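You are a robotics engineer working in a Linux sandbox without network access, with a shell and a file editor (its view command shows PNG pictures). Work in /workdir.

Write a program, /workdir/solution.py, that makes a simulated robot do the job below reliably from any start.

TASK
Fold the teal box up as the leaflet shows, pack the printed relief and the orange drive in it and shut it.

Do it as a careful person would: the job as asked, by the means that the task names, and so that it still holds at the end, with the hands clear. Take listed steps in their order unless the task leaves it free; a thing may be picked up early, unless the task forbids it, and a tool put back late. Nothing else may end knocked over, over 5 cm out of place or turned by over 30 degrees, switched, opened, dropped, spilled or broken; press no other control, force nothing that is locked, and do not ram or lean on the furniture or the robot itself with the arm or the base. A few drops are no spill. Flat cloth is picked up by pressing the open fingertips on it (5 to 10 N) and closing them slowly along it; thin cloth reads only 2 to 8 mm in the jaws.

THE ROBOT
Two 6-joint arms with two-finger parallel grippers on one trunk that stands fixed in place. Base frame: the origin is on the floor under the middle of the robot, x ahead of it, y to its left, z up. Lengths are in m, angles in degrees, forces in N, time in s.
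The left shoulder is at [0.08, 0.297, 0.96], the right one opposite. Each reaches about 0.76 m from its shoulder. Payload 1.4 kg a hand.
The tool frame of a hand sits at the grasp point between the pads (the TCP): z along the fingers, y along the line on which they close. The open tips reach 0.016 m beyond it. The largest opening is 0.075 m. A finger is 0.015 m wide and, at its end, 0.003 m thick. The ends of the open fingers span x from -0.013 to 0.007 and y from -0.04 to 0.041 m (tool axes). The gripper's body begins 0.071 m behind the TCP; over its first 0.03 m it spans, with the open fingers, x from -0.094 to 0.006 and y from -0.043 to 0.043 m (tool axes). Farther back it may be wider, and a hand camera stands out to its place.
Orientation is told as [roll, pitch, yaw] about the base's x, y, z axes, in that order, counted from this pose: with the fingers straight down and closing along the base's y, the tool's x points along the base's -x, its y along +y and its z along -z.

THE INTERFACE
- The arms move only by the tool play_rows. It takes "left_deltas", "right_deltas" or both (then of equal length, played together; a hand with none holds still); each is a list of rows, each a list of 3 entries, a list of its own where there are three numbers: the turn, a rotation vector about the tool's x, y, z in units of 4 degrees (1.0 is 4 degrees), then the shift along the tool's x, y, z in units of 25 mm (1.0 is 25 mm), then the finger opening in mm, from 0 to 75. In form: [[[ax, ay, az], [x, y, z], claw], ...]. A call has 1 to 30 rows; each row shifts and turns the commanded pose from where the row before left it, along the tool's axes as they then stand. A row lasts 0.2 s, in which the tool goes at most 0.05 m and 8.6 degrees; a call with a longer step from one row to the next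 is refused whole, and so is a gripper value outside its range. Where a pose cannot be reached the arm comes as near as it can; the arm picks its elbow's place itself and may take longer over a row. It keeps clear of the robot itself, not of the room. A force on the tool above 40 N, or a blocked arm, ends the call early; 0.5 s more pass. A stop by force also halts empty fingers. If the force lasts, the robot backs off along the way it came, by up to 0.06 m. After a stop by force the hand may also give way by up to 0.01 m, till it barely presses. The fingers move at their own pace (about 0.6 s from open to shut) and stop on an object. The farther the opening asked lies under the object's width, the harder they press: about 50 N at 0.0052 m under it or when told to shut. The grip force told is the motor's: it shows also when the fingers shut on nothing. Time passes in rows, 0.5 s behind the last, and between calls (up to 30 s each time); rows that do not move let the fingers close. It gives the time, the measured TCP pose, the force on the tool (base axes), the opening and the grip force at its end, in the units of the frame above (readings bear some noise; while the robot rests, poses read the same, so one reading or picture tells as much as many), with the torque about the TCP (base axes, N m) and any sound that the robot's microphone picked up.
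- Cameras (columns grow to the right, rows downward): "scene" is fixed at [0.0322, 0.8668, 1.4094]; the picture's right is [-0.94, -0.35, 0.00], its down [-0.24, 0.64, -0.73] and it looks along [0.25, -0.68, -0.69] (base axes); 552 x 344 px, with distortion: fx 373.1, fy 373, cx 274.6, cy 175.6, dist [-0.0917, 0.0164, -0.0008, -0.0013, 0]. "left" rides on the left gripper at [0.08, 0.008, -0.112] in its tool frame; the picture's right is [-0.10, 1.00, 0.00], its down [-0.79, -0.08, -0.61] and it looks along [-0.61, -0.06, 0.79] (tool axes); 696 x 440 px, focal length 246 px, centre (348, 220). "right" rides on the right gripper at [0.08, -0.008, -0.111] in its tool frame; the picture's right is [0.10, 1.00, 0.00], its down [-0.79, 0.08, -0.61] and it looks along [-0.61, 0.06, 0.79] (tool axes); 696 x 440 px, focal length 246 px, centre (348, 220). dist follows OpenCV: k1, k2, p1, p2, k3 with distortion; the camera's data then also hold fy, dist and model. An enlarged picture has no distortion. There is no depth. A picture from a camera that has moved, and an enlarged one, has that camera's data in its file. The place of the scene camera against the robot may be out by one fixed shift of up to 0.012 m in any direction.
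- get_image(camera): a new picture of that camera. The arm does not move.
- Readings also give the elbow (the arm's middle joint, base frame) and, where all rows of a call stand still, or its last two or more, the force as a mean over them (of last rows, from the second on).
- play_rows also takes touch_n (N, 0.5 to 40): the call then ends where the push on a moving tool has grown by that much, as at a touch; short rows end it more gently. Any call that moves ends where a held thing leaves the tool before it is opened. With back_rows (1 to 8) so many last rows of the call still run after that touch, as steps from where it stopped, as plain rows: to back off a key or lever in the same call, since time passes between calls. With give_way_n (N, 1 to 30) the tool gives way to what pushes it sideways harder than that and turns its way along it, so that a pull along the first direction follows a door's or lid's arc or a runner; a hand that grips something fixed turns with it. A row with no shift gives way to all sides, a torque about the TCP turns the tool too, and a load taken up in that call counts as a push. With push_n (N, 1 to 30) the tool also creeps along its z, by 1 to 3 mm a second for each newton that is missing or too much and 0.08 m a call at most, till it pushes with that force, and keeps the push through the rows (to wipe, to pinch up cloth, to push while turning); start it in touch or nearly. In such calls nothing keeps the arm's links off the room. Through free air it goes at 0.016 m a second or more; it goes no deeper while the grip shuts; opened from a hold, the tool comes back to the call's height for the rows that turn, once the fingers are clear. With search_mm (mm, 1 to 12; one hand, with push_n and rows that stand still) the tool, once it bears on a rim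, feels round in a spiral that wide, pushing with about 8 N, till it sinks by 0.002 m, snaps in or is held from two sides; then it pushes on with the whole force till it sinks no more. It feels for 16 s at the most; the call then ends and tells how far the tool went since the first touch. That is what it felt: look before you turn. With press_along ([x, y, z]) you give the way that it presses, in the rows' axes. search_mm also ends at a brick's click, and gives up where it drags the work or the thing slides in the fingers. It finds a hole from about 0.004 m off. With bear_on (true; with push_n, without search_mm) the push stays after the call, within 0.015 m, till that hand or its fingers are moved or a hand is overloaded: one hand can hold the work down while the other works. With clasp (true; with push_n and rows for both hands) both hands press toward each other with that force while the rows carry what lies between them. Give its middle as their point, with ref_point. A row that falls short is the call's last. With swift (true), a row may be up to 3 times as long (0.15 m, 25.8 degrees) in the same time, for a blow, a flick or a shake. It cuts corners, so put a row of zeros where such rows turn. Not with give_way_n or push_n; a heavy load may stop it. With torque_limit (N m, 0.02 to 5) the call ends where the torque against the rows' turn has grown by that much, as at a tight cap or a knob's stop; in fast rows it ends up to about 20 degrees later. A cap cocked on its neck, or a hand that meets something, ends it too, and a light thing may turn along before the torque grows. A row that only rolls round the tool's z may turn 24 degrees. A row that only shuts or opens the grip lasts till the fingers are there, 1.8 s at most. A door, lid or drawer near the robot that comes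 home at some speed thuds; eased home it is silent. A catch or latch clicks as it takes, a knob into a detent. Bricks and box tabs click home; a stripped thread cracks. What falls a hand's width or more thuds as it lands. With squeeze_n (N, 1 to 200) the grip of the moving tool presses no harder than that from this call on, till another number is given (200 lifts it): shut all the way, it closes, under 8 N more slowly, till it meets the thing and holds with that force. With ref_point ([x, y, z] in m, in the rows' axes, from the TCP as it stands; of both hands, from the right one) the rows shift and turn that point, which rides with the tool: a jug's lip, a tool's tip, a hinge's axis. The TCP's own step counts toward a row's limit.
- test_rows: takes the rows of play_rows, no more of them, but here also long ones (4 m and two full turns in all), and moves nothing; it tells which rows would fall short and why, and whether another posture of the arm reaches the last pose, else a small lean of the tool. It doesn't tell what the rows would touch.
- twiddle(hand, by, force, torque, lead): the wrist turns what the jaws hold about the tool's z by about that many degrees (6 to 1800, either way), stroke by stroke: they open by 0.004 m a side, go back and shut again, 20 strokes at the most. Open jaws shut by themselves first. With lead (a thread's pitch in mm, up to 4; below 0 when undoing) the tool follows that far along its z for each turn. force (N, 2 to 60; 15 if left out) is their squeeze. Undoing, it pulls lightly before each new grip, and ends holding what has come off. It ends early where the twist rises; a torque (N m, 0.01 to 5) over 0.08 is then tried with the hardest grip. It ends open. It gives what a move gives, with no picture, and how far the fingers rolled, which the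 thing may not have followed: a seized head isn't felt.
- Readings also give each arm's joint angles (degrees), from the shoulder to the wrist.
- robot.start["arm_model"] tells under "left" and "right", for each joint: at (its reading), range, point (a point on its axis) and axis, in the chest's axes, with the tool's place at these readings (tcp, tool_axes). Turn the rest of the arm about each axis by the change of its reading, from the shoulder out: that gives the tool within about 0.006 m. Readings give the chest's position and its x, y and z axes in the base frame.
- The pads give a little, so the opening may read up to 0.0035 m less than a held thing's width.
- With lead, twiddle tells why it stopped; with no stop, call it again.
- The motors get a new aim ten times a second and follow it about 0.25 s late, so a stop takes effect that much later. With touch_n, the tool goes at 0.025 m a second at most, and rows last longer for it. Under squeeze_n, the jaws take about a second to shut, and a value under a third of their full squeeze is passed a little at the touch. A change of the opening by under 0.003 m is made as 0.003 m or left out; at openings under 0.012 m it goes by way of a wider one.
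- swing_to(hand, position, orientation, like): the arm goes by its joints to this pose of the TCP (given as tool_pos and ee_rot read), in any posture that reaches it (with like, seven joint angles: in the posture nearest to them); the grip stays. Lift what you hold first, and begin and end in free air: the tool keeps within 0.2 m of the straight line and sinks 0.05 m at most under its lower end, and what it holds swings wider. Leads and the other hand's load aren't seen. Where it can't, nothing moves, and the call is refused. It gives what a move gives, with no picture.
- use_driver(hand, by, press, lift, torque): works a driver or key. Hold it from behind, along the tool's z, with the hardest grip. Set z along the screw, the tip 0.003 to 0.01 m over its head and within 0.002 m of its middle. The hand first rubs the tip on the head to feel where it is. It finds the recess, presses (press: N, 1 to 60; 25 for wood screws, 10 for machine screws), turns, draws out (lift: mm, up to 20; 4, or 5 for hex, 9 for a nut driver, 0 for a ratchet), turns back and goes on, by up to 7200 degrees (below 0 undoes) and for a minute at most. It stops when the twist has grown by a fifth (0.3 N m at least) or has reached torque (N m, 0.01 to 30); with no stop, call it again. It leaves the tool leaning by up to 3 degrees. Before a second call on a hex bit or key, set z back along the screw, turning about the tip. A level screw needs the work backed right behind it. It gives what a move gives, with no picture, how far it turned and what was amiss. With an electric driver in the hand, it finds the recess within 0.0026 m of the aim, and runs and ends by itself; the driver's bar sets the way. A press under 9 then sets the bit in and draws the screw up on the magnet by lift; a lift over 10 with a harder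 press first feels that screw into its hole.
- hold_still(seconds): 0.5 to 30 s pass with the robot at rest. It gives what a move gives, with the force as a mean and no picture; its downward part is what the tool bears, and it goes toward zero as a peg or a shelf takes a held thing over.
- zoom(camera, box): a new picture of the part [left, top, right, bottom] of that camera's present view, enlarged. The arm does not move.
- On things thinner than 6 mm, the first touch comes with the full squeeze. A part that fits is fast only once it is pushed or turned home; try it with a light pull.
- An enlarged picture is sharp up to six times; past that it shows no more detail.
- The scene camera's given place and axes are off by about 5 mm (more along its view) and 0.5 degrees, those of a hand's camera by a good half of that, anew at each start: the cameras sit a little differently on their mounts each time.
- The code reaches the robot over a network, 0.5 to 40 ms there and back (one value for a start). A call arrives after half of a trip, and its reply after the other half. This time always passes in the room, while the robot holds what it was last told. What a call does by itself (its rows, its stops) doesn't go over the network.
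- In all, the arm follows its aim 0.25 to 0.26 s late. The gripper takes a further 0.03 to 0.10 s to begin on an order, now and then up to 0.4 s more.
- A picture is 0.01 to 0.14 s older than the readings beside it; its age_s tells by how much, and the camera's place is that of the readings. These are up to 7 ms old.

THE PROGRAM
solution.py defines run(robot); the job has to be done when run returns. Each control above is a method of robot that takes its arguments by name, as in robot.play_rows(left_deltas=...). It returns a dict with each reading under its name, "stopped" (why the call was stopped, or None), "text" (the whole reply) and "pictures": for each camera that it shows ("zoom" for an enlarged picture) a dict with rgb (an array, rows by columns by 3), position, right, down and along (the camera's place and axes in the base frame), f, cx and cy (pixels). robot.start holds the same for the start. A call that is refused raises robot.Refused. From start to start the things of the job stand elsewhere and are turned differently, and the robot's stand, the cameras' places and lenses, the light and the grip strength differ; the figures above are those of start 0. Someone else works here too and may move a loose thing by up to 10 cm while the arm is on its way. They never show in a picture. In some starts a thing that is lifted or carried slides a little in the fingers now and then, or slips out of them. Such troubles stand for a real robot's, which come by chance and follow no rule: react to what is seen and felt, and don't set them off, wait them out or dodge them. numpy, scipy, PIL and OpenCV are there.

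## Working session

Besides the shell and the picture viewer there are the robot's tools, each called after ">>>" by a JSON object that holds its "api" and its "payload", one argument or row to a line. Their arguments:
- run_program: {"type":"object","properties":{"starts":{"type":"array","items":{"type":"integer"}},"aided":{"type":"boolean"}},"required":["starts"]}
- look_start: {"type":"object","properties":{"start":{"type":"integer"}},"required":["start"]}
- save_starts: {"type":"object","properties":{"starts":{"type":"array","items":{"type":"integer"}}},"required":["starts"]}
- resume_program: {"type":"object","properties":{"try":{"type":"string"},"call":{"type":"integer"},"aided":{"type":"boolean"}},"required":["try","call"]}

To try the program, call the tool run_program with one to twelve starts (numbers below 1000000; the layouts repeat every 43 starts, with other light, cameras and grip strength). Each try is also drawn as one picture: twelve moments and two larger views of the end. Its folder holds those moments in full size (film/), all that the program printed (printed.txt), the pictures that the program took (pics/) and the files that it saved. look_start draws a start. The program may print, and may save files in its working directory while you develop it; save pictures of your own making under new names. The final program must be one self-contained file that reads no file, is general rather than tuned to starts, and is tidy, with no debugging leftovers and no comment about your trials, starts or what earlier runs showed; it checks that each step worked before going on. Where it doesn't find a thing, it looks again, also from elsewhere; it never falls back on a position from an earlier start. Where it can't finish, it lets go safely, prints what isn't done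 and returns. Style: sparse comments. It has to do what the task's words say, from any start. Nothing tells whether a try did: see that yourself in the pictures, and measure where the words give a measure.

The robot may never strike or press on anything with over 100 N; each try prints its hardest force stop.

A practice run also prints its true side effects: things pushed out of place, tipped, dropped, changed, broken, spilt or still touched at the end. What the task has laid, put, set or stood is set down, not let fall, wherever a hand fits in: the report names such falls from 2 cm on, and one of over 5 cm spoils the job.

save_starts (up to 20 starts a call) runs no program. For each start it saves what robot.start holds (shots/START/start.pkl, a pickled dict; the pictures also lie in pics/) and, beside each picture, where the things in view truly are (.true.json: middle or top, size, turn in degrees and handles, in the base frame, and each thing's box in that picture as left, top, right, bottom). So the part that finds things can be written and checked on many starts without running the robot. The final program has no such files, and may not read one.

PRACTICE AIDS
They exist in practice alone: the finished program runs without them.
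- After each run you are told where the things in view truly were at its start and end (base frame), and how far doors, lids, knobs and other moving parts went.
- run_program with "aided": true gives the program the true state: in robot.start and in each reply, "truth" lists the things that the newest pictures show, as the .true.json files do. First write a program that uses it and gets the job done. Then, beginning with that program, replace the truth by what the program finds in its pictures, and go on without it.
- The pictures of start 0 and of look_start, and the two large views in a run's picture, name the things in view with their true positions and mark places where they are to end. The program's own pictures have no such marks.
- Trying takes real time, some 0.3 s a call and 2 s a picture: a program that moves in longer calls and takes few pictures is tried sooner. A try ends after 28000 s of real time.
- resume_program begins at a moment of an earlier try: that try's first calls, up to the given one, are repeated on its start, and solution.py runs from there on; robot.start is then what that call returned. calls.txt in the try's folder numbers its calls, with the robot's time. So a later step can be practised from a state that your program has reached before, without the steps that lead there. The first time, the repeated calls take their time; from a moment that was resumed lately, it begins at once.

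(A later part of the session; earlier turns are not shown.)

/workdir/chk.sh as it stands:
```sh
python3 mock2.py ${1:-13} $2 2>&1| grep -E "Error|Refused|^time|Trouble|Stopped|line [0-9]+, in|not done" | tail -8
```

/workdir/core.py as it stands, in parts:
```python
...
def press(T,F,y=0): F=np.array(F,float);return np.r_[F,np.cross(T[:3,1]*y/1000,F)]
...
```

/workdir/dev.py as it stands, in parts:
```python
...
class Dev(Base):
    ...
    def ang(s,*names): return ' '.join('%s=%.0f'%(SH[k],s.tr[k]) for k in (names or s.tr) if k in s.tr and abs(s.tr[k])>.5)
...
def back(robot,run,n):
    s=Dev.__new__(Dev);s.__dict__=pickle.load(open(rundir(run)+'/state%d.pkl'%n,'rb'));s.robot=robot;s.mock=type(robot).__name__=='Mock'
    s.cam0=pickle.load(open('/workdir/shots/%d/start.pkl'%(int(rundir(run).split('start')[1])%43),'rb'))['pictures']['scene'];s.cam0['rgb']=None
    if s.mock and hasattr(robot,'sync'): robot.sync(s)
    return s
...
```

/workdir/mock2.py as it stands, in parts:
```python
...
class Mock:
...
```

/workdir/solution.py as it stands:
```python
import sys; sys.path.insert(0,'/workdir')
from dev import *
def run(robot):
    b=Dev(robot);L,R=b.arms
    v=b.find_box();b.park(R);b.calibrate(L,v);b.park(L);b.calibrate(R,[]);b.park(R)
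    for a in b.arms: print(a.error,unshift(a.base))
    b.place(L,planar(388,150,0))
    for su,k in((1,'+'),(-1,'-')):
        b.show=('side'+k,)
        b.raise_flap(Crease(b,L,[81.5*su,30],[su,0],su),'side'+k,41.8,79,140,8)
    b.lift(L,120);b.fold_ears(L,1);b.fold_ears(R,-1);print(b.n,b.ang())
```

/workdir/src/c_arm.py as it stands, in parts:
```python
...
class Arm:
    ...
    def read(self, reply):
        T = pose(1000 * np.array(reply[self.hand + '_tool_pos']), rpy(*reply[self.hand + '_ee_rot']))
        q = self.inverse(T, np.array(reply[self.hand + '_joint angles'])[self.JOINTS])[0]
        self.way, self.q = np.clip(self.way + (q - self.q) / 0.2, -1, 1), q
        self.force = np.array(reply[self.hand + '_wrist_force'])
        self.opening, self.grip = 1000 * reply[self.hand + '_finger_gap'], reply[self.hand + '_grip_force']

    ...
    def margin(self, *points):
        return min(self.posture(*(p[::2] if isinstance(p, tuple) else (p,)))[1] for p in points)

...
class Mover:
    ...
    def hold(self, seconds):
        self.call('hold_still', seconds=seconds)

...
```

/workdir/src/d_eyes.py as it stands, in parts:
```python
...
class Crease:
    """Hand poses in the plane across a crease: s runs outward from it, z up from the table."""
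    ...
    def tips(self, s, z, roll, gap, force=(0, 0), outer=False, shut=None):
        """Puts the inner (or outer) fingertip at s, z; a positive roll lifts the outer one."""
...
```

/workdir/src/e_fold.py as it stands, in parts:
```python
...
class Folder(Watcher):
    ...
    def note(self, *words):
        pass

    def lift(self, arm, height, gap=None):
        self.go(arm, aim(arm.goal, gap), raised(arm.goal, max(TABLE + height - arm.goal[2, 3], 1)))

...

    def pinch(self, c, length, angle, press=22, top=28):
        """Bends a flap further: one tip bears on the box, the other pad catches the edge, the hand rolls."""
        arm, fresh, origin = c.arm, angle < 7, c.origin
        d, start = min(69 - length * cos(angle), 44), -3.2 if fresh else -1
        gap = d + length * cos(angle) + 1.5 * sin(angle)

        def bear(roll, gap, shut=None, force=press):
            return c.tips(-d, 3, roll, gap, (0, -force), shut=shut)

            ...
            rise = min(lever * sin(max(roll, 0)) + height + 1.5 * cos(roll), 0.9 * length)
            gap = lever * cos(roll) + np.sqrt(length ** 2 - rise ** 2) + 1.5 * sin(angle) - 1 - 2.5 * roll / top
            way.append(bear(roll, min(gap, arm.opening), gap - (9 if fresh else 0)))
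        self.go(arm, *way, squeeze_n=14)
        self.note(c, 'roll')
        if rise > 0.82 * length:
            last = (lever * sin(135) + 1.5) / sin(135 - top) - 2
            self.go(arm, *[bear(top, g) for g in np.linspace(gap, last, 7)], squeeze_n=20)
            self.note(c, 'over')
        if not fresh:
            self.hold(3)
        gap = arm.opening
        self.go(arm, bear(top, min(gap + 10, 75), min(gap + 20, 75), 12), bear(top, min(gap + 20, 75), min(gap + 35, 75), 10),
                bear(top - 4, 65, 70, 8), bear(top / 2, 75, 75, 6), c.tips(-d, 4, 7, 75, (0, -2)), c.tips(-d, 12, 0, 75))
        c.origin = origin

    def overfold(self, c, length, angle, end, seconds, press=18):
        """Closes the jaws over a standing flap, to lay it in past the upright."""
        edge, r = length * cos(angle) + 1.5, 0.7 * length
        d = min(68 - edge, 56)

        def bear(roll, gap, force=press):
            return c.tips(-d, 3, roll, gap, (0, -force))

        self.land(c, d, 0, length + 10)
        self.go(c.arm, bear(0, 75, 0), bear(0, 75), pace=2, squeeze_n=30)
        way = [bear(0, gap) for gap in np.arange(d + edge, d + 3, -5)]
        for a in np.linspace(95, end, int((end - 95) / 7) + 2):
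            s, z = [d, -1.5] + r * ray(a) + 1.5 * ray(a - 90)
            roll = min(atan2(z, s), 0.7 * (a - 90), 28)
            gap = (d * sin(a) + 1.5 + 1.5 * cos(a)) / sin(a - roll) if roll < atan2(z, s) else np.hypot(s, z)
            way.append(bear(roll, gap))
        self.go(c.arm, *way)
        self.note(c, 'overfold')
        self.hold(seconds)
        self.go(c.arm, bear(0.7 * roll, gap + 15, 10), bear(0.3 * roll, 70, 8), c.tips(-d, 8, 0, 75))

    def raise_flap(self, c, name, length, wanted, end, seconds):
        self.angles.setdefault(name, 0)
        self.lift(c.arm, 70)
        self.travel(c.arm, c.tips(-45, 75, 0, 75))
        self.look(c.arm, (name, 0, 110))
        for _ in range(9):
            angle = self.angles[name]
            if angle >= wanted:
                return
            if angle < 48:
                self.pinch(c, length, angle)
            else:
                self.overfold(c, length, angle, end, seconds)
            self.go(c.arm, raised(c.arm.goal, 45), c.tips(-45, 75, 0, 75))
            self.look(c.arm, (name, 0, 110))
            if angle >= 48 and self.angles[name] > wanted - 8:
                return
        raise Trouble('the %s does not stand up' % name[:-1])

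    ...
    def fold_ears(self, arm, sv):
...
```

```bash
cd /workdir && sed -i 's/planar(388,150,0)/planar(393,140,0)/' solution.py && sh chk.sh 13; cat runs/055_start13/solution.py; echo ------; cat runs/056_start13/solution.py; cat mock2.py
```

```text
time 302 pics 21 cpu 6 {}
import sys; sys.path.insert(0,'/workdir')
from dev import *
F3=('front','top','inner')
def curls(lo,hi,g0,g1): return [dict(front=a,top=g,inner=g) for a in range(lo,hi+1,4) for g in range(g0,g1+1,5)]
def face(al,g,r,off=4):
    d=lambda t:np.array([cos(t),sin(t)])
    return [0,1.5]+42.9*d(al)+6.8*d(al+g)+r*d(al+2*g)+off*d(al+2*g-90)
def poke(b,c,L=90,top=30,S=7,roll=-12,g=25):
    a=c.arm;z=2.5*sin(-roll);Q=lambda s,z,F=(0,0):c.tips(s,z,roll,g,F,outer=True)
    b.go(a,Q(L+9,9));b.settle(a)
    b.go(a,Q(L+7,z),Q(L+6,z,(-1,-4)),Q(L,z,(-4,-4)),Q(L,z,(-S-3,-4)),Q(L,z,(-S-3,-4)),pace=3);b.st(c,'edge',*F3)
    b.go(a,*[Q((L-t/10)*cos(t),z+L*sin(t),(-S*cos(t)-2*sin(t),2*cos(t)-S*sin(t))) for t in (2,5,10,15,20,25,top)],pace=9);b.st(c,'arc',*F3)
    b.go(a,Q(55,50,(-4,1)),pace=8);b.st(c,'in',*F3)
    b.go(a,Q(30,52,(-3,1)),pace=8);b.st(c,'in',*F3)
    b.go(a,Q(0,55,(-3,0)),pace=8);b.st(c,'in',*F3);b.shot()
    b.hold(4)
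    b.go(a,Q(40,50),c.tips(70,50,-20,40,outer=True),c.tips(100,75,-30,40,outer=True),c.tips(130,70,-30,40,outer=True));b.look(a,curls(0,80,0,30))
def over(b,c):
    a=c.arm;I=c.tips
    b.go(a,I(92,48,-30,40));b.settle(a)
    b.go(a,I(50,56,-30,40,(-1,0)),I(*face(90,8,20),-30,40,(-3,0)),pace=10);b.st(c,'up')
    b.go(a,*[I(*face(90,g,20),-28,40) for g in (20,32)],pace=8);b.st(c,'push');b.shot()
    for part in (((38,21,-30),(45,22,-32),(52,23,-28)),((60,24,-22),(68,25,-16),(75,25,-10)),((82,25,-5),(90,25,0))):
        way=[]
        for g,r,ph in part:
            A=face(90,g,r,1.5);way.append(I(*A,ph,(1.5-A[0])/cos(ph)))
        b.go(a,*way,pace=5,squeeze_n=25);b.st(c,g);b.shot()
    b.go(a,*[I(*A,0,9.8,shut=5)]*4);b.st(c,'clamp');b.shot()
    b.go(a,*[I(A[0]-10,A[1],0,30)]*3,I(A[0]-10,80,0,30));b.look(a,curls(50,94,40,90));print(b.ang())
def run(robot):
    b=back(robot,54,231);L,R=b.arms
    c=Crease(b,R,[0,-86.6],[0,-1],-1)
    poke(b,c)
    if b.angle('front')>30: over(b,c)
------
import sys; sys.path.insert(0,'/workdir')
from dev import *
F3=('front','top','inner');F5=F3+('front ear-','front ear+','side-','side+')
def grid(f,t,i): return [dict(front=a,top=g,inner=h) for a in f for g in t for h in i]
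d=lambda t:np.array([cos(t),sin(t)])
def chain(al,g1,g2,r,off=0): return [0,1.5]+42.9*d(al)+6.8*d(al+g1)+r*d(al+g1+g2)+off*d(al+g1+g2-90)
def crease(b,c,L=40.3,S=13,roll=-12,g=25):
    a=c.arm;z=2.5*sin(-roll);Q=lambda s,z,F=(0,0):c.tips(49.7+s,z,roll,g,F,outer=True)
    b.go(a,Q(L+9,9));b.settle(a)
    b.go(a,Q(L+7,z),Q(L+6,z,(-1,-4)),Q(L,z,(-4,-4)),Q(L,z,(-S,-4)),Q(L,z,(-S,-4)),pace=3);b.st(c,'edge',*F3)
    for part in ((3,7,12,18),(25,32,40)):
        b.go(a,*[Q(L*cos(t),z+L*sin(t),-(S-t/8)*d(t)+2*d(t+90)) for t in part],pace=9);b.st(c,'arc',*F3)
    b.go(a,Q(20,25,(-5,-2)),Q(10,24,(-4,-2)),pace=6);b.st(c,'in',*F3)
    b.go(a,*[Q(*([0,1.5]+24*d(t)+1.5*d(t-90)),4*d(t+90)+[0,-1]) for t in (85,100,115)],pace=6);b.st(c,'in',*F3)
    b.go(a,*[Q(*([0,1.5]+24*d(t)+1.5*d(t-90)),4*d(t+90)+[0,-1]) for t in (125,135,145,155)],pace=6);b.st(c,'in',*F3);b.shot()
    b.hold(3)
    b.go(a,Q(-8,30),Q(15,40),c.tips(70,70,-15,30,outer=True));b.look(a,grid((0,6),(0,12,24,36),range(10,105,5)))
def carry(b,c,end=45):
    a=c.arm;g1,g2=b.angle('top'),b.angle('inner')
    def G(al,gap,shut=None,r=20):
        ph=min(al+g1+g2-90,22)
        return c.tips(*chain(al,g1,ph+90-al-g1,r,-gap/2),ph,gap,shut=shut)
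    b.go(a,G(0,24,r=55),G(0,24));b.settle(a)
    b.go(a,*[G(0,3,0)]*6,squeeze_n=15);b.st(c,'grip',*F5)
    b.go(a,*[G(al,3,0) for al in np.linspace(5,end,8)]);b.st(c,'carry',*F5);b.hold(2)
    b.go(a,G(35,3,0),G(25,3,0),*[G(22,3,24)]*2,G(22,24,r=58),c.tips(85,70,-25,0))
    b.look(a,grid(range(0,40,4),(0,12,24),range(20,105,6)))
def rise(b,c):
    a=c.arm;al=b.angle('front');I=lambda p,F=(0,0):c.tips(*p,-38,0,F)
    b.go(a,I((72,30)),I((66,5)));b.settle(a)
    b.go(a,I((52,4)),*[I([0,1.5]+42*d(t)+4*d(t-90),3*d(t+90)) for t in (20,30,40,50,60)],pace=7);b.st(c,'rise',*F5)
    b.go(a,*[I([0,1.5]+(42-(t-60)/5)*d(t)+4*d(t-90),3*d(t+90)) for t in (70,80,90)],pace=7);b.st(c,'rise',*F5);b.shot();b.hold(4)
    b.go(a,I((30,34)),I((55,45)),c.tips(60,75,-45,36));b.look(a,grid(range(20,80,4),(0,12,24),range(20,105,6)))
def over(b,c):
    a=c.arm;Q=lambda p,ph,g,F=(0,0):c.tips(*p,ph,g,F,outer=True)
    b.go(a,Q((60,35),-45,36));b.settle(a)
    b.go(a,Q((30,35),-45,36,(-2,0)),Q((2.5,35),-45,36,(-3,0)),pace=8);b.st(c,'up',*F5);b.shot()
    for part in ((175,190),(205,220),(235,250),(260,270)):
        way=[]
        for psi in part:
            g1=np.interp(psi,[165,230,270],[5,25,80]);A=chain(89,g1,psi-89-g1,np.interp(psi,[165,230,270],[24,28,28]),1.5)
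            T=np.array([2,np.interp(psi,[165,230,270],[35,28,18])]);v=T-A;way.append(Q(T,atan2(v[1],v[0]),norm(v),(-1.5,-np.interp(psi,[165,200,250],[1,3,1]))))
        b.go(a,*way,pace=5,squeeze_n=25);b.st(c,psi,*F5);b.shot()
    b.go(a,*[c.tips(2,18,0,9.8,outer=True,shut=5)]*4);b.st(c,'clamp',*F5)
    b.go(a,*[c.tips(2,18,0,9.8,(0,-12),outer=True,shut=5)]*2);b.st(c,'down',*F5);b.shot()
    b.go(a,Q((2,18),0,9.8),*[Q((12,18),0,30)]*3,Q((12,80),0,30),Q((60,100),-20,30));print(b.ang())
def run(robot):
    b=back(robot,54,204);L,R=b.arms
    c=Crease(b,R,[-8,-86.6],[0,-1],-1)
    crease(b,c)
    if b.angle('inner')<45: return
    carry(b,c)
    if b.angle('front')<10: return
    rise(b,c)
    if b.angle('front')>35: over(b,c)
from dev import *
import runpy
cur=[]
class Mock:
    class Refused(Exception): pass
    def __init__(s,st):
        s.start=pickle.load(open(f'/workdir/shots/{st}/start.pkl','rb'));T={}
        for c in ('scene','left','right'):
            for t in json.load(open(f'/workdir/shots/{st}/pics/000_{c}.true.json'))['things']: T[t['name']]=t
        s.start['truth']=list(T.values());s.A={h:Arm(s.start,h) for h in('left','right')};s.q={h:s.A[h].q for h in s.A};s.g={h:75 for h in s.A};s.t=0;s.pics=0
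    def sync(s,b):
        for a in b.arms: s.q[a.hand]=a.sent.copy();s.g[a.hand]=a.gap
    def reply(s):
        r=dict(stopped=None,text='',clock=s.t,pictures={})
        for h,a in s.A.items():
            q=s.q[h]
            if cur and getattr(cur[0],h).wrench.any(): q=getattr(cur[0],h).meant
            T=a.chain(q)[0]
            r.update({h+'_tool_pos':T[:3,3]/1000,h+'_ee_rot':Rotation.from_matrix(T[:3,:3]@np.diag([-1,1,-1])).as_euler('xyz',degrees=True),h+'_joint angles':np.insert(q,2,0),h+'_wrist_force':[0,0,0],h+'_torque':[0,0,0],h+'_finger_gap':s.g[h]/1000,h+'_grip_force':0})
        return r
    def play_rows(s,**k):
        for h,a in s.A.items():
            T=a.chain(s.q[h])[0]
            for w,d,g in k.get(h+'_deltas',[]):
                if norm(w)*4>8.6 or norm(d)>2: raise s.Refused('step')
                T=T@shift(np.r_[np.array(d)*25,np.array(w)*4]);s.g[h]=g;s.q[h]=a.inverse(T,s.q[h])[0];s.t+=.2
        s.t+=.5;return s.reply()
    def hold_still(s,seconds): s.t+=seconds;return s.reply()
    def get_image(s,camera): s.pics+=1;return dict(pictures={camera:s.start['pictures'][camera]})
    def zoom(s,camera,box): return dict(pictures={'zoom':s.start['pictures'][camera]})
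    def look(s,b,arm,scans):
        s.pics+=1
        for sc in scans:
            if isinstance(sc,tuple): b.angles[sc[0]]=min(max(b.angle(sc[0])*1.5+12,sc[1]),sc[2],88)
            else: b.angles.update({k:np.percentile([o[k] for o in sc],55) for k in sc[0]})
        return dict(count=100,share=1,sd={k:1 for k in NM.values()})
if __name__=='__main__':
    m=Mock(int(sys.argv[1]));lo={};cm=Arm.command;cl=Dev.call
    def call(s,*a,**k): cur[:]=[s];return cl(s,*a,**k)
    def command(a,T,gap,W):
        c=cm(a,T,gap,W)
        if cur:
            s=cur[0];fn=next((f.name for f in __import__('traceback').extract_stack()[::-1] if f.name not in('command','go','travel','resync','<listcomp>')),'')
            def put(k,v): lo[fn+k]=min(lo.get(fn+k,(999,)),(int(v),s.n,a.hand[0],*np.int32(T[:3,3]).tolist()))
            d=apart(s);w=a.chain(c[:6])[1][3:,0].min();mg=min(*(c[:6]-a.limits[0]),*(a.limits[1]-c[:6]));miss=a.joints(T,a.meant)[1]
            if d<25: put(' apart',d)
            if w<229: put(' wrist',w)
            if mg<.5: put(' limit j%d'%np.minimum(c[:6]-a.limits[0],a.limits[1]-c[:6]).argmin(),-miss)
            elif miss>1: put(' miss',-miss)
        return c
    Arm.command=command;Dev.call=call;t0=time.time()
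    try: runpy.run_path(sys.argv[2] if len(sys.argv)>2 else 'solution.py')['run'](m)
    finally: print('time %.0f pics %d cpu %.0f'%(m.t,m.pics,time.time()-t0),lo)
```

>>> {"api": "run_program", "payload": {
  "starts": [13],
  "aided": true
}}

```text
start 13: the program crashed; ended at 140 s after 91 calls; force stops 1, the hardest at 40 N; side effects: scan box right side is still touched; picture: runs/057_start13/film.png
truly, at the start (base frame, m): teal box middle [0.419, 0.055, 0.741], turned -10.0 degrees; printed relief middle [0.403, -0.168, 0.752], turned 171.0 degrees; teal box inside top [0.419, 0.056, 0.743], turned -10.0 degrees; orange drive middle [0.538, -0.239, 0.749], turned 114.0 degrees; teal box left side middle [0.317, 0.073, 0.741], turned to 0.0 degrees (shut 90.0, open 0.0); teal box left back ear middle [0.337, 0.179, 0.741], turned to 0.0 degrees (shut 90.0, open 0.0); teal box left front ear middle [0.298, -0.035, 0.741], turned to -0.0 degrees (shut 90.0, open 0.0); teal box back wall middle [0.438, 0.161, 0.741], turned to -0.0 degrees (shut 90.0, open 0.0); teal box front wall middle [0.399, -0.052, 0.741], turned to -0.0 degrees (shut 90.0, open 0.0); teal box wall top middle [0.395, -0.076, 0.741], turned to 0.0 degrees (shut 90.0, open 0.0); teal box inner wall middle [0.39, -0.1, 0.741], turned to 0.0 degrees (shut 90.0, open 0.0); teal box right side middle [0.52, 0.036, 0.741], turned to 0.0 degrees (shut 90.0, open 0.0); teal box left lid wing middle [0.365, 0.282, 0.741], turned to 0.0 degrees (shut 90.0, open 0.0); teal box right back ear middle [0.539, 0.142, 0.741], turned to 0.0 degrees (shut 90.0, open 0.0); teal box lid middle [0.457, 0.262, 0.741], turned to 0.0 degrees (shut 90.0, open 0.0); teal box right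 front ear middle [0.5, -0.072, 0.741], turned to -0.0 degrees (shut 90.0, open 0.0)
truly, at the end (base frame, m): teal box middle [0.381, 0.144, 0.741], turned -3.0 degrees; printed relief middle [0.403, -0.168, 0.752], turned 171.0 degrees; teal box inside top [0.381, 0.146, 0.743], turned -3.0 degrees; orange drive middle [0.538, -0.239, 0.749], turned 114.0 degrees; teal box right side middle [0.463, 0.14, 0.763], turned to 88.6 degrees (shut 90.0, open 0.0); teal box right back ear middle [0.468, 0.248, 0.763], turned to -0.8 degrees (shut 90.0, open 0.0); teal box back wall middle [0.386, 0.252, 0.741], turned to 0.0 degrees (shut 90.0, open 0.0); teal box right front ear middle [0.458, 0.03, 0.763], turned to -0.7 degrees (shut 90.0, open 0.0); teal box front wall middle [0.376, 0.036, 0.742], turned to 0.4 degrees (shut 90.0, open 0.0); teal box left side middle [0.278, 0.148, 0.742], turned to 0.4 degrees (shut 90.0, open 0.0); teal box wall top middle [0.375, 0.011, 0.742], turned to -0.0 degrees (shut 90.0, open 0.0); teal box left back ear middle [0.283, 0.256, 0.742], turned to 0.5 degrees (shut 90.0, open 0.0); teal box right lid wing middle [0.484, 0.354, 0.741], turned to 0.0 degrees (shut 90.0, open 0.0); teal box lid middle [0.39, 0.355, 0.741], turned to -0.0 degrees (shut 90.0, open 0.0); teal box inner wall middle [0.374, -0.014, 0.742], turned to -0.0 degrees (shut 90.0, open 0.0); teal box left front ear middle [0.273, 0.038, 0.742], turned to 0.3 degrees (shut 90.0, open 0.0)
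truly, parts that move: teal box left side turns from 90 (shut) to 0 (open) degrees: 0 at the start, 0 to 0.4 on the way, 0.4 at the end; teal box left back ear turns from 90 (shut) to 0 (open) degrees: 0 at the start, 0 to 0.5 on the way, 0.5 at the end; teal box left front ear turns from 90 (shut) to 0 (open) degrees: -0 at the start, -0 to 0.3 on the way, 0.3 at the end; teal box back wall turns from 90 (shut) to 0 (open) degrees: -0 at the start, -0 to 0.2 on the way, 0 at the end; teal box front wall turns from 90 (shut) to 0 (open) degrees: -0 at the start, -0 to 0.4 on the way, 0.4 at the end; teal box wall top turns from 90 (shut) to 0 (open) degrees: 0 at the start, 0 to 0 on the way, -0 at the end; teal box inner wall turns from 90 (shut) to 0 (open) degrees: 0 at the start, 0 to 0 on the way, -0 at the end; teal box right side turns from 90 (shut) to 0 (open) degrees: 0 at the start, 0 to 136.5 on the way, 88.6 at the end
 l 244 0.96 [395.7 133.9  -3.7] [-7.3 -4.1 -0.7] 
41 look l 243 0.96 [395.3 135.8  -3.4] [-6.7 -3.2 -0.4] 
47 look l 224 0.99 [387.2 140.1  -2.3] [-6.8 -1.9 -0.3] 
50 look l 231 0.91 [386.9 138.4  -2.6] [-7.1 -3.6 -0.6] s+=1/0
55 sq in [-18.7   4.1] out [47.2  2.5] F [ 0.1  0.5 21.9] gap 65.9 16 
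56 roll in [-24.7   3.2] out [19.6 26.3] F [ 0.7 -0.4 16.5] gap 50.0 0 s+=8
59 look l 215 0.91 [389.2 139.6  -2.5] [-4.8 -2.4 -0.5] s+=8/8
62 sq in [-25.6   3.5] out [44.1  3.1] F [ 0.3 -0.4 21.7] gap 69.7 5 s+=9
63 roll in [-27.4   3.5] out [25.9 31.5] F [ 2.3 -0.7 18.2] gap 60.2 0 s+=56
67 look l 218 0.90 [390.4 139.5  -2.4] [-4.6 -2.5 -0.4] s+=26/28
71 sq in [-31.1   3.7] out [38.6  2.7] F [ 0.1 -0.5 22.4] gap 69.7 4 s+=29
72 roll in [-30.8   2. ] out [13.9 26. ] F [ 2.1  0.1 16.8] gap 50.7 0 s+=82
76 look l 199 0.90 [387.1 140.   -2.6] [-4.9 -2.  -0.6] s+=43/45
81 sq in [-37.2   4. ] out [25.9  2.7] F [ 1.4 -1.  22.9] gap 63.1 2 s+=55
82 roll in [-40.1   1.8] out [-0.1 22.4] F [ 2.2  0.2 17.7] gap 45.0 0 s+=104
83 over in [-36.    2.4] out [-14.8  14. ] F [ 2.5  0.6 13.3] gap 24.1 4 s+=136
87 look l 181 0.86 [385.4 140.8  -2.6] [-6.6 -1.2 -0.6] s+=77/77
91 STOP stopped in row 7 (left hand): the force on the tool passed its limit at 40 N (the readings are from after the stop); the commanded pose is now the measured one
Traceback (most recent call last):
  File "solution.py", line 10, in run
    b.raise_flap(Crease(b,L,[81.5*su,30],[su,0],su),'side'+k,41.8,79,140,8)
    ~~~~~~~~~~~~^^^^^^^^^^^^^^^^^^^^^^^^^^^^^^^^^^^^^^^^^^^^^^^^^^^^^^^^^^^
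  File "/workdir/src/e_fold.py", line 129, in raise_flap
    self.overfold(c, length, angle, end, seconds)
    ~~~~~~~~~~~~~^^^^^^^^^^^^^^^^^^^^^^^^^^^^^^^^
  File "/workdir/src/e_fold.py", line 112, in overfold
    self.go(c.arm, *way)
    ~~~~~~~^^^^^^^^^^^^^
  File "/workdir/src/c_arm.py", line 196, in go
    self.send({arm: plan}, **options)
    ~~~~~~~~~^^^^^^^^^^^^^^^^^^^^^^^^
  File "/workdir/src/c_arm.py", line 183, in send
    raise Stopped('a move was cut short: %s' % (reply.get('stopped') or 'out of reach'))
c_arm.Stopped: a move was cut short: stopped in row 7 (left hand): the force on the tool passed its limit at 40 N (the readings are from after the stop); the commanded pose is now the measured one
```

```bash
cd /workdir && head -30 runs/057_start13/printed.txt; ls runs/057_start13/film; tail -8 runs/057_start13/calls.txt | cut -c1-200
```

```text
0 sight (np.int64(329), np.float64(0.99))
3 sight (np.int64(315), np.float64(0.96))
5 sight (np.int64(263), np.float64(0.95))
7 sight (np.int64(263), np.float64(0.96))
9 sight (np.int64(259), np.float64(0.96))
11 sight (np.int64(239), np.float64(0.98))
14 sight (np.int64(342), np.float64(0.87))
16 sight (np.int64(313), np.float64(0.94))
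18 sight (np.int64(318), np.float64(0.94))
20 sight (np.int64(300), np.float64(0.95))
22 sight (np.int64(290), np.float64(0.98))
[ 0.  -0.9  0.5 -0.2 -1.1  0.3 -0.4 -0.1 -2.7  0.  -0.   0. ] [ 8.6 -0.8 -4.1 -0.1 -0.7 -0. ]
[-0.  -1.3  0.9  1.5  1.7  1.   2.6 -1.5 -2.7  0.3 -0.  -0.1] [11.9  4.7 -5.9 -0.  -0.6 -0.1]
29 look l 283 0.99 [401.1 121.4  -5.9] [-4.9 -2.6  0.1] 
35 look l 244 0.96 [395.7 133.9  -3.7] [-7.3 -4.1 -0.7] 
41 look l 243 0.96 [395.3 135.8  -3.4] [-6.7 -3.2 -0.4] 
47 look l 224 0.99 [387.2 140.1  -2.3] [-6.8 -1.9 -0.3] 
50 look l 231 0.91 [386.9 138.4  -2.6] [-7.1 -3.6 -0.6] s+=1/0
55 sq in [-18.7   4.1] out [47.2  2.5] F [ 0.1  0.5 21.9] gap 65.9 16 
56 roll in [-24.7   3.2] out [19.6 26.3] F [ 0.7 -0.4 16.5] gap 50.0 0 s+=8
59 look l 215 0.91 [389.2 139.6  -2.5] [-4.8 -2.4 -0.5] s+=8/8
62 sq in [-25.6   3.5] out [44.1  3.1] F [ 0.3 -0.4 21.7] gap 69.7 5 s+=9
63 roll in [-27.4   3.5] out [25.9 31.5] F [ 2.3 -0.7 18.2] gap 60.2 0 s+=56
67 look l 218 0.90 [390.4 139.5  -2.4] [-4.6 -2.5 -0.4] s+=26/28
71 sq in [-31.1   3.7] out [38.6  2.7] F [ 0.1 -0.5 22.4] gap 69.7 4 s+=29
72 roll in [-30.8   2. ] out [13.9 26. ] F [ 2.1  0.1 16.8] gap 50.7 0 s+=82
76 look l 199 0.90 [387.1 140.   -2.6] [-4.9 -2.  -0.6] s+=43/45
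81 sq in [-37.2   4. ] out [25.9  2.7] F [ 1.4 -1.  22.9] gap 63.1 2 s+=55
82 roll in [-40.1   1.8] out [-0.1 22.4] F [ 2.2  0.2 17.7] gap 45.0 0 s+=104
83 over in [-36.    2.4] out [-14.8  14. ] F [ 2.5  0.6 13.3] gap 24.1 4 s+=136
00_0s.png
01_11s.png
02_27s.png
03_41s.png
04_52s.png
05_63s.png
06_79s.png
07_91s.png
08_103s.png
09_116s.png
10_130s.png
11_140s.png
84 130.4 s hold_still
85 132.6 s play_rows
86 133.8 s play_rows
87 133.8 s get_image
88 134.8 s play_rows
89 136.3 s play_rows
90 138.1 s play_rows
91 139.8 s play_rows
```

View /workdir/runs/057_start13/film.png

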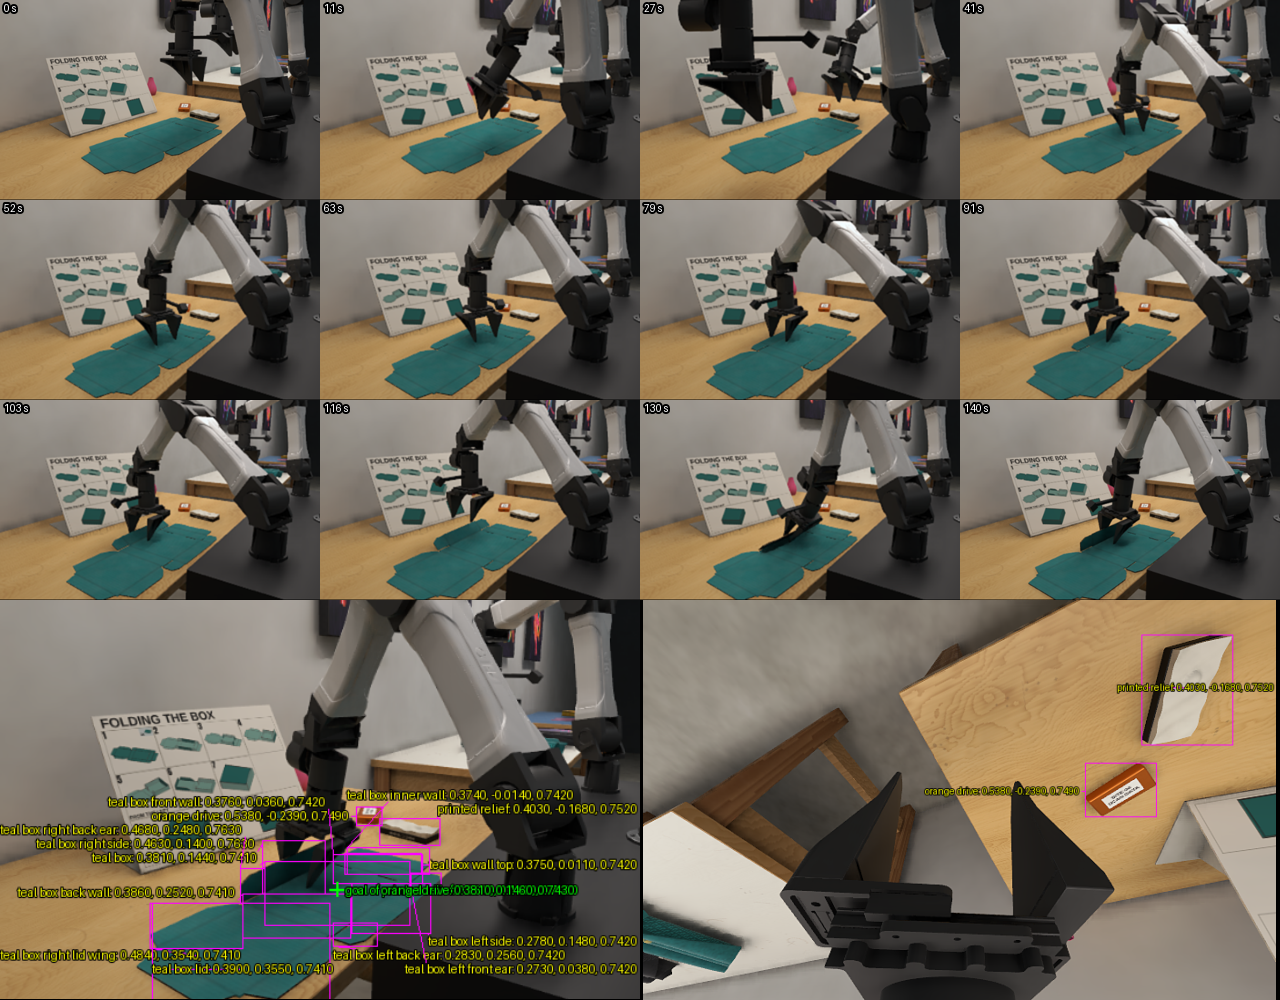

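```bash
cd /workdir
python3 - <<'E'
import re
s=open('src/e_fold.py').read()
old=s[s.index("        for a in np.linspace(95, end"):s.index("        self.go(c.arm, *way)\n        self.note(c, 'overfold')")]
new='''        for a in np.linspace(93, end, int((end - 93) / 7) + 2):
            roll = min(a - 88, 28)
            gap = (d * sin(a) + 1.5 + 1.5 * cos(a)) / sin(a - roll)
            way.append(bear(roll, gap))
'''
s=s.replace(old,new).replace("edge, r = length * cos(angle) + 1.5, 0.7 * length","edge = length * cos(angle) + 1.5")
s=s.replace("def pinch(self, c, length, angle, press=22, top=28):","def pinch(self, c, length, angle, seconds, press=22, top=28):")
s=s.replace("""            self.note(c, 'over')
        if not fresh:""","""            self.note(c, 'over')
            self.hold(seconds)
        elif not fresh:""").replace("self.pinch(c, length, angle)","self.pinch(c, length, angle, seconds)")
open('src/e_fold.py','w').write(s)
E
cat > solution.py <<'E'
import sys; sys.path.insert(0,'/workdir')
from dev import *
def run(robot):
    b=back(robot,57,87);L,R=b.arms
    for su,k in((1,'+'),(-1,'-')):
        b.show=('side'+k,)
        b.raise_flap(Crease(b,L,[81.5*su,30],[su,0],su),'side'+k,41.8,79,140,15)
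    b.lift(L,120);b.fold_ears(L,1);b.fold_ears(R,-1);print(b.n,b.ang())
E
sh chk.sh 13; cat runs/055_start13/printed.txt | cut -c1-220
```

```text
time 215 pics 17 cpu 2 {}
235 edge in [62.8  4.3] out [88.4 -1.4] F [ -2.  -10.4   1.7] gap 26.2 4 fro=4 top=-1 inn=-1
236 arc in [45.9 52. ] out [71.  46.2] F [-1.9 -4.9  1.1] gap 25.8 3 fro=25 top=12 inn=11
237 in in [34.6 63.3] out [60. 58.] F [ 0.5 -6.5  4.3] gap 26.0 3 fro=33 top=14 inn=13
238 in in [ 9.3 64.5] out [34.3 59.3] F [-2.3 -6.   2.3] gap 25.6 2 fro=44 top=30 inn=10
239 in in [-32.4  69.6] out [-7.6 63.5] F [-2.2 -1.7  2. ] gap 25.6 1 fro=88 top=22 inn=6
243 look r 204 0.68 [387.   79.7  -9.7] [-6.  -9.3 -0.7] fro=56/49 top=0/13 inn=0/1
247 up in [-10.   77.1] out [23.4 56.4] F [-1.1 -1.9  0.4] gap 39.3 0 s-=77 be-=78 fe-=92 fro=90 top=17 inn=3 s+=74 be+=80 fe+=92
248 push in [-18.6  67.4] out [15.9 48.6] F [-0.8 -2.1  2.4] gap 39.3 0 s-=77 be-=78 fe-=107 fro=94 top=25 inn=7 s+=74 be+=80 fe+=104
250 52 in [-29.1  56.4] out [-0.1 40. ] F [-2.3 -3.5  4.4] gap 33.4 0 s-=73 be-=78 fe-=130 fro=99 top=41 inn=11 s+=73 be+=80 fe+=130
252 75 in [-32.2  51.9] out [-9.3 46.1] F [-1.8 -2.2  7.6] gap 23.6 1 s-=71 be-=78 fe-=131 fro=100 top=52 inn=10 s+=72 be+=80 fe+=134
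254 90 in [-31.7  52. ] out [-20.   50.7] F [-1.8 -0.7  8.9] gap 11.8 0 s-=72 be-=78 fe-=131 fro=99 top=54 inn=11 s+=72 be+=80 fe+=131
256 clamp in [-30.2  51.2] out [-24.9  50.6] F [-0.3  0.5  8. ] gap 5.3 1 s-=74 be-=78 fe-=132 fro=98 top=58 inn=11 s+=74 be+=80 fe+=132
259 look r 117 0.60 [383.   79.6  -9.1] [-10.   -9.4  -0.1] fro=92/85 top=65/35 inn=65/2 fe-=84/90 fe+=85/90
s-=74 be-=78 fe-=90 fro=85 top=35 inn=2 s+=74 be+=80 fe+=90
```

>>> {"api": "resume_program", "payload": {
  "try": "runs/057_start13",
  "call": 87,
  "aided": true
}}

```text
start 13: the program ran to its end; ended at 344 s after 106 calls; force stops 0; side effects: none; picture: runs/058_start13/film.png
truly, at the start (base frame, m): teal box middle [0.419, 0.055, 0.741], turned -10.0 degrees; printed relief middle [0.403, -0.168, 0.752], turned 171.0 degrees; teal box inside top [0.419, 0.056, 0.743], turned -10.0 degrees; orange drive middle [0.538, -0.239, 0.749], turned 114.0 degrees; teal box left side middle [0.317, 0.073, 0.741], turned to 0.0 degrees (shut 90.0, open 0.0); teal box left back ear middle [0.337, 0.179, 0.741], turned to 0.0 degrees (shut 90.0, open 0.0); teal box left front ear middle [0.298, -0.035, 0.741], turned to -0.0 degrees (shut 90.0, open 0.0); teal box back wall middle [0.438, 0.161, 0.741], turned to -0.0 degrees (shut 90.0, open 0.0); teal box front wall middle [0.399, -0.052, 0.741], turned to -0.0 degrees (shut 90.0, open 0.0); teal box wall top middle [0.395, -0.076, 0.741], turned to 0.0 degrees (shut 90.0, open 0.0); teal box inner wall middle [0.39, -0.1, 0.741], turned to 0.0 degrees (shut 90.0, open 0.0); teal box right side middle [0.52, 0.036, 0.741], turned to 0.0 degrees (shut 90.0, open 0.0); teal box left lid wing middle [0.365,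 0.282, 0.741], turned to 0.0 degrees (shut 90.0, open 0.0); teal box right back ear middle [0.539, 0.142, 0.741], turned to 0.0 degrees (shut 90.0, open 0.0); teal box lid middle [0.457, 0.262, 0.741], turned to 0.0 degrees (shut 90.0, open 0.0); teal box right front ear middle [0.5, -0.072, 0.741], turned to -0.0 degrees (shut 90.0, open 0.0)
truly, at the end (base frame, m): teal box middle [0.385, 0.142, 0.742], turned -3.0 degrees; printed relief middle [0.403, -0.168, 0.752], turned 171.0 degrees; teal box inside top [0.385, 0.143, 0.743], turned -3.0 degrees; orange drive middle [0.538, -0.239, 0.749], turned 114.0 degrees; teal box left front ear middle [0.319, 0.055, 0.769], turned to 77.7 degrees (shut 90.0, open 0.0); teal box left back ear middle [0.325, 0.232, 0.768], turned to 80.7 degrees (shut 90.0, open 0.0); teal box back wall middle [0.39, 0.25, 0.741], turned to -0.0 degrees (shut 90.0, open 0.0); teal box right back ear middle [0.45, 0.227, 0.766], turned to 78.2 degrees (shut 90.0, open 0.0); teal box front wall middle [0.38, 0.033, 0.742], turned to 0.0 degrees (shut 90.0, open 0.0); teal box wall top middle [0.378, 0.008, 0.742], turned to 0.3 degrees (shut 90.0, open 0.0); teal box inner wall middle [0.377, -0.016, 0.742], turned to -0.0 degrees (shut 90.0, open 0.0); teal box left side middle [0.298, 0.146, 0.762], turned to 74.7 degrees (shut 90.0, open 0.0); teal box right front ear middle [0.44, 0.047, 0.767], turned to 72.5 degrees (shut 90.0, open 0.0); teal box lid middle [0.395, 0.353, 0.741], turned to 0.0 degrees (shut 90.0, open 0.0); teal box right side middle [0.469, 0.138, 0.763], turned to 81.1 degrees (shut 90.0, open 0.0); teal box left lid wing middle [0.301, 0.36, 0.742], turned to 0.1 degrees (shut 90.0, open 0.0)
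truly, parts that move: teal box left side turns from 90 (shut) to 0 (open) degrees: 0 at the start, 0 to 134 on the way, 74.7 at the end; teal box left back ear turns from 90 (shut) to 0 (open) degrees: 0 at the start, -0.3 to 144.3 on the way, 80.7 at the end; teal box left front ear turns from 90 (shut) to 0 (open) degrees: -0 at the start, -0.2 to 139.5 on the way, 77.7 at the end; teal box back wall turns from 90 (shut) to 0 (open) degrees: -0 at the start, -0.3 to 0.3 on the way, -0 at the end; teal box front wall turns from 90 (shut) to 0 (open) degrees: -0 at the start, -0.1 to 0.7 on the way, 0 at the end; teal box wall top turns from 90 (shut) to 0 (open) degrees: 0 at the start, -0.1 to 0.4 on the way, 0.3 at the end; teal box inner wall turns from 90 (shut) to 0 (open) degrees: 0 at the start, 0 to 0 on the way, -0 at the end; teal box right side turns from 90 (shut) to 0 (open) degrees: 0 at the start, 0 to 137.7 on the way, 81.1 at the end
90 look l 181 0.86 [386.3 140.1  -2.6] [-5.7 -1.9 -0.6] s+=77/77
96 overfold in [-56.3   2.9] out [-21.   21.5] F [-0.1  1.3 20.1] gap 39.9 5 s+=137
100 look l 176 0.87 [384.9 140.3  -2.6] [-6.1 -1.7 -0.6] s+=82/82
103 look l 166 0.95 [386.  139.3  -2.5] [-5.  -2.7 -0.5] s-=1/0
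106 sq in [-20.1   2.6] out [44.3  0.6] F [ 0.1  0.  23.6] gap 64.4 15 
107 roll in [-25.4   4.9] out [24.7 31.2] F [-2.  -0.1 23.5] gap 56.6 9 s-=44
110 look l 166 0.97 [382.4 139.9  -2.5] [-5.6 -2.1 -0.5] s-=13/17
115 sq in [-21.2   2. ] out [40.   1.6] F [-0.5 -1.4 21.7] gap 61.2 12 s-=19
116 roll in [-27.9   5.2] out [20.2 30.4] F [-1.5  0.1 24.6] gap 54.3 5 s-=55
120 look l 167 0.97 [381.1 139.1  -2.5] [-6.9 -2.9 -0.5] s-=24/28
125 sq in [-26.6   3.2] out [36.1  2.5] F [ 0.   0.5 23.5] gap 62.7 5 s-=28
126 roll in [-29.6   4.6] out [13.9 27.6] F [-1.2  1.9 23.7] gap 49.2 0 s-=77
130 look l 163 0.96 [379.4 138.6  -2.7] [-6.6 -2.4  0.3] s-=39/42
135 sq in [-32.    3.4] out [29.2  2.3] F [ 0.4  1.  20.3] gap 61.2 4 s-=45
136 roll in [-37.2   4.7] out [ 0.4 24.7] F [-0.9  0.2 22.6] gap 42.6 0 s-=98
137 over in [-35.6   5. ] out [-16.   15.4] F [-0.8 -0.6 23.5] gap 22.2 2 s-=134
141 look l 135 0.91 [377.6 137.4  -3.4] [-6.4 -2.6 -0.4] s-=79/80
147 overfold in [-51.    5.1] out [-16.8  24. ] F [-0.5 -0.6 19. ] gap 39.1 0 s-=130
151 look l 136 0.93 [377.4 138.2  -3.4] [-5.6 -1.8 -0.4] s-=79/80
161 ear 0 s-=80 s+=84 be+=140
164 look l 171 0.95 [377.2 139.1  -3.2] [-5.8 -1.9 -0.2] be+=79/78
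169 ear 0 s-=78 be-=144 s+=82 be+=78
172 look l 186 0.95 [377.3 137.2  -3.1] [-6.7 -3.8 -0.1] be-=82/81
182 ear 0 s-=78 be-=81 s+=86 be+=78 fe+=131
185 look r 122 0.94 [380.5 140.1  -3.1] [-3.5 -1.9 -0.1] fe+=72/72
189 ear 0 s-=75 be-=81 fe-=139 s+=81 be+=78 fe+=72
192 look r 172 0.89 [378.1 141.4  -2.6] [-5.9 -0.6  0.4] fe-=78/78
193 s-=75 be-=81 fe-=78 s+=81 be+=78 fe+=72
```

```bash
cd /workdir
cat > t6.py <<'E'
from mock2 import *
m=Mock(13);b=back(m,58,193);L,R=b.arms
for lean in (-20,0,15,30,45):
    c=Crease(b,R,[0,-86.6],[0,-1],-1);c.lean=lean
    print(lean,[ (r,int(R.margin(c.tips(35,35,r,3)))) for r in (-70,-60,-50,-40,-20,0,15,25,35,45,55,65)])
    c.flip=1
    print(lean,[ (r,int(R.margin(c.tips(35,35,r,3)))) for r in (-70,-60,-50,-40,-20,0,15,25,35,45,55,65)])
c.flip=-1;c.lean=20;print(c.tips(35,35,0,3)[0])
E
python3 t6.py
```

```text
-20 [(-70, 14), (-60, 23), (-50, 32), (-40, 41), (-20, 25), (0, -30), (15, -75), (25, -102), (35, -129), (45, -156), (55, -184), (65, -214)]
-20 [(-70, -455), (-60, -13), (-50, -5), (-40, -422), (-20, -410), (0, -412), (15, -422), (25, 0), (35, 2), (45, -456), (55, -455), (65, -424)]
0 [(-70, 27), (-60, 34), (-50, 43), (-40, 52), (-20, 57), (0, 31), (15, 6), (25, -51), (35, -94), (45, -126), (55, -159), (65, -193)]
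0 [(-70, 0), (-60, -400), (-50, -383), (-40, -376), (-20, -378), (0, -393), (15, -410), (25, -424), (35, -437), (45, -453), (55, -462), (65, -445)]
15 [(-70, 17), (-60, 37), (-50, 45), (-40, 51), (-20, 66), (0, 50), (15, 28), (25, 9), (35, -46), (45, -99), (55, -137), (65, -174)]
15 [(-70, -337), (-60, -321), (-50, -319), (-40, -325), (-20, -345), (0, -373), (15, -396), (25, -442), (35, -466), (45, -472), (55, -465), (65, -464)]
30 [(-70, 0), (-60, 16), (-50, 34), (-40, 39), (-20, 54), (0, 66), (15, 45), (25, 30), (35, 11), (45, -47), (55, -105), (65, -150)]
30 [(-70, -169), (-60, -209), (-50, -239), (-40, -263), (-20, -307), (0, -348), (15, -442), (25, -463), (35, -476), (45, -482), (55, -482), (65, -479)]
45 [(-70, -79), (-60, -12), (-50, -6), (-40, 0), (-20, 13), (0, 28), (15, 39), (25, 40), (35, 33), (45, 15), (55, -47), (65, -105)]
45 [(-70, -105), (-60, -126), (-50, -161), (-40, -200), (-20, -274), (0, -429), (15, -458), (25, -473), (35, -486), (45, -499), (55, -505), (65, -506)]
[[ -0.9   0.    0.3 372.5]
 [  0.    1.   -0.   18.4]
 [ -0.3   0.   -0.9 775. ]
 [  0.    0.    0.    1. ]]
```

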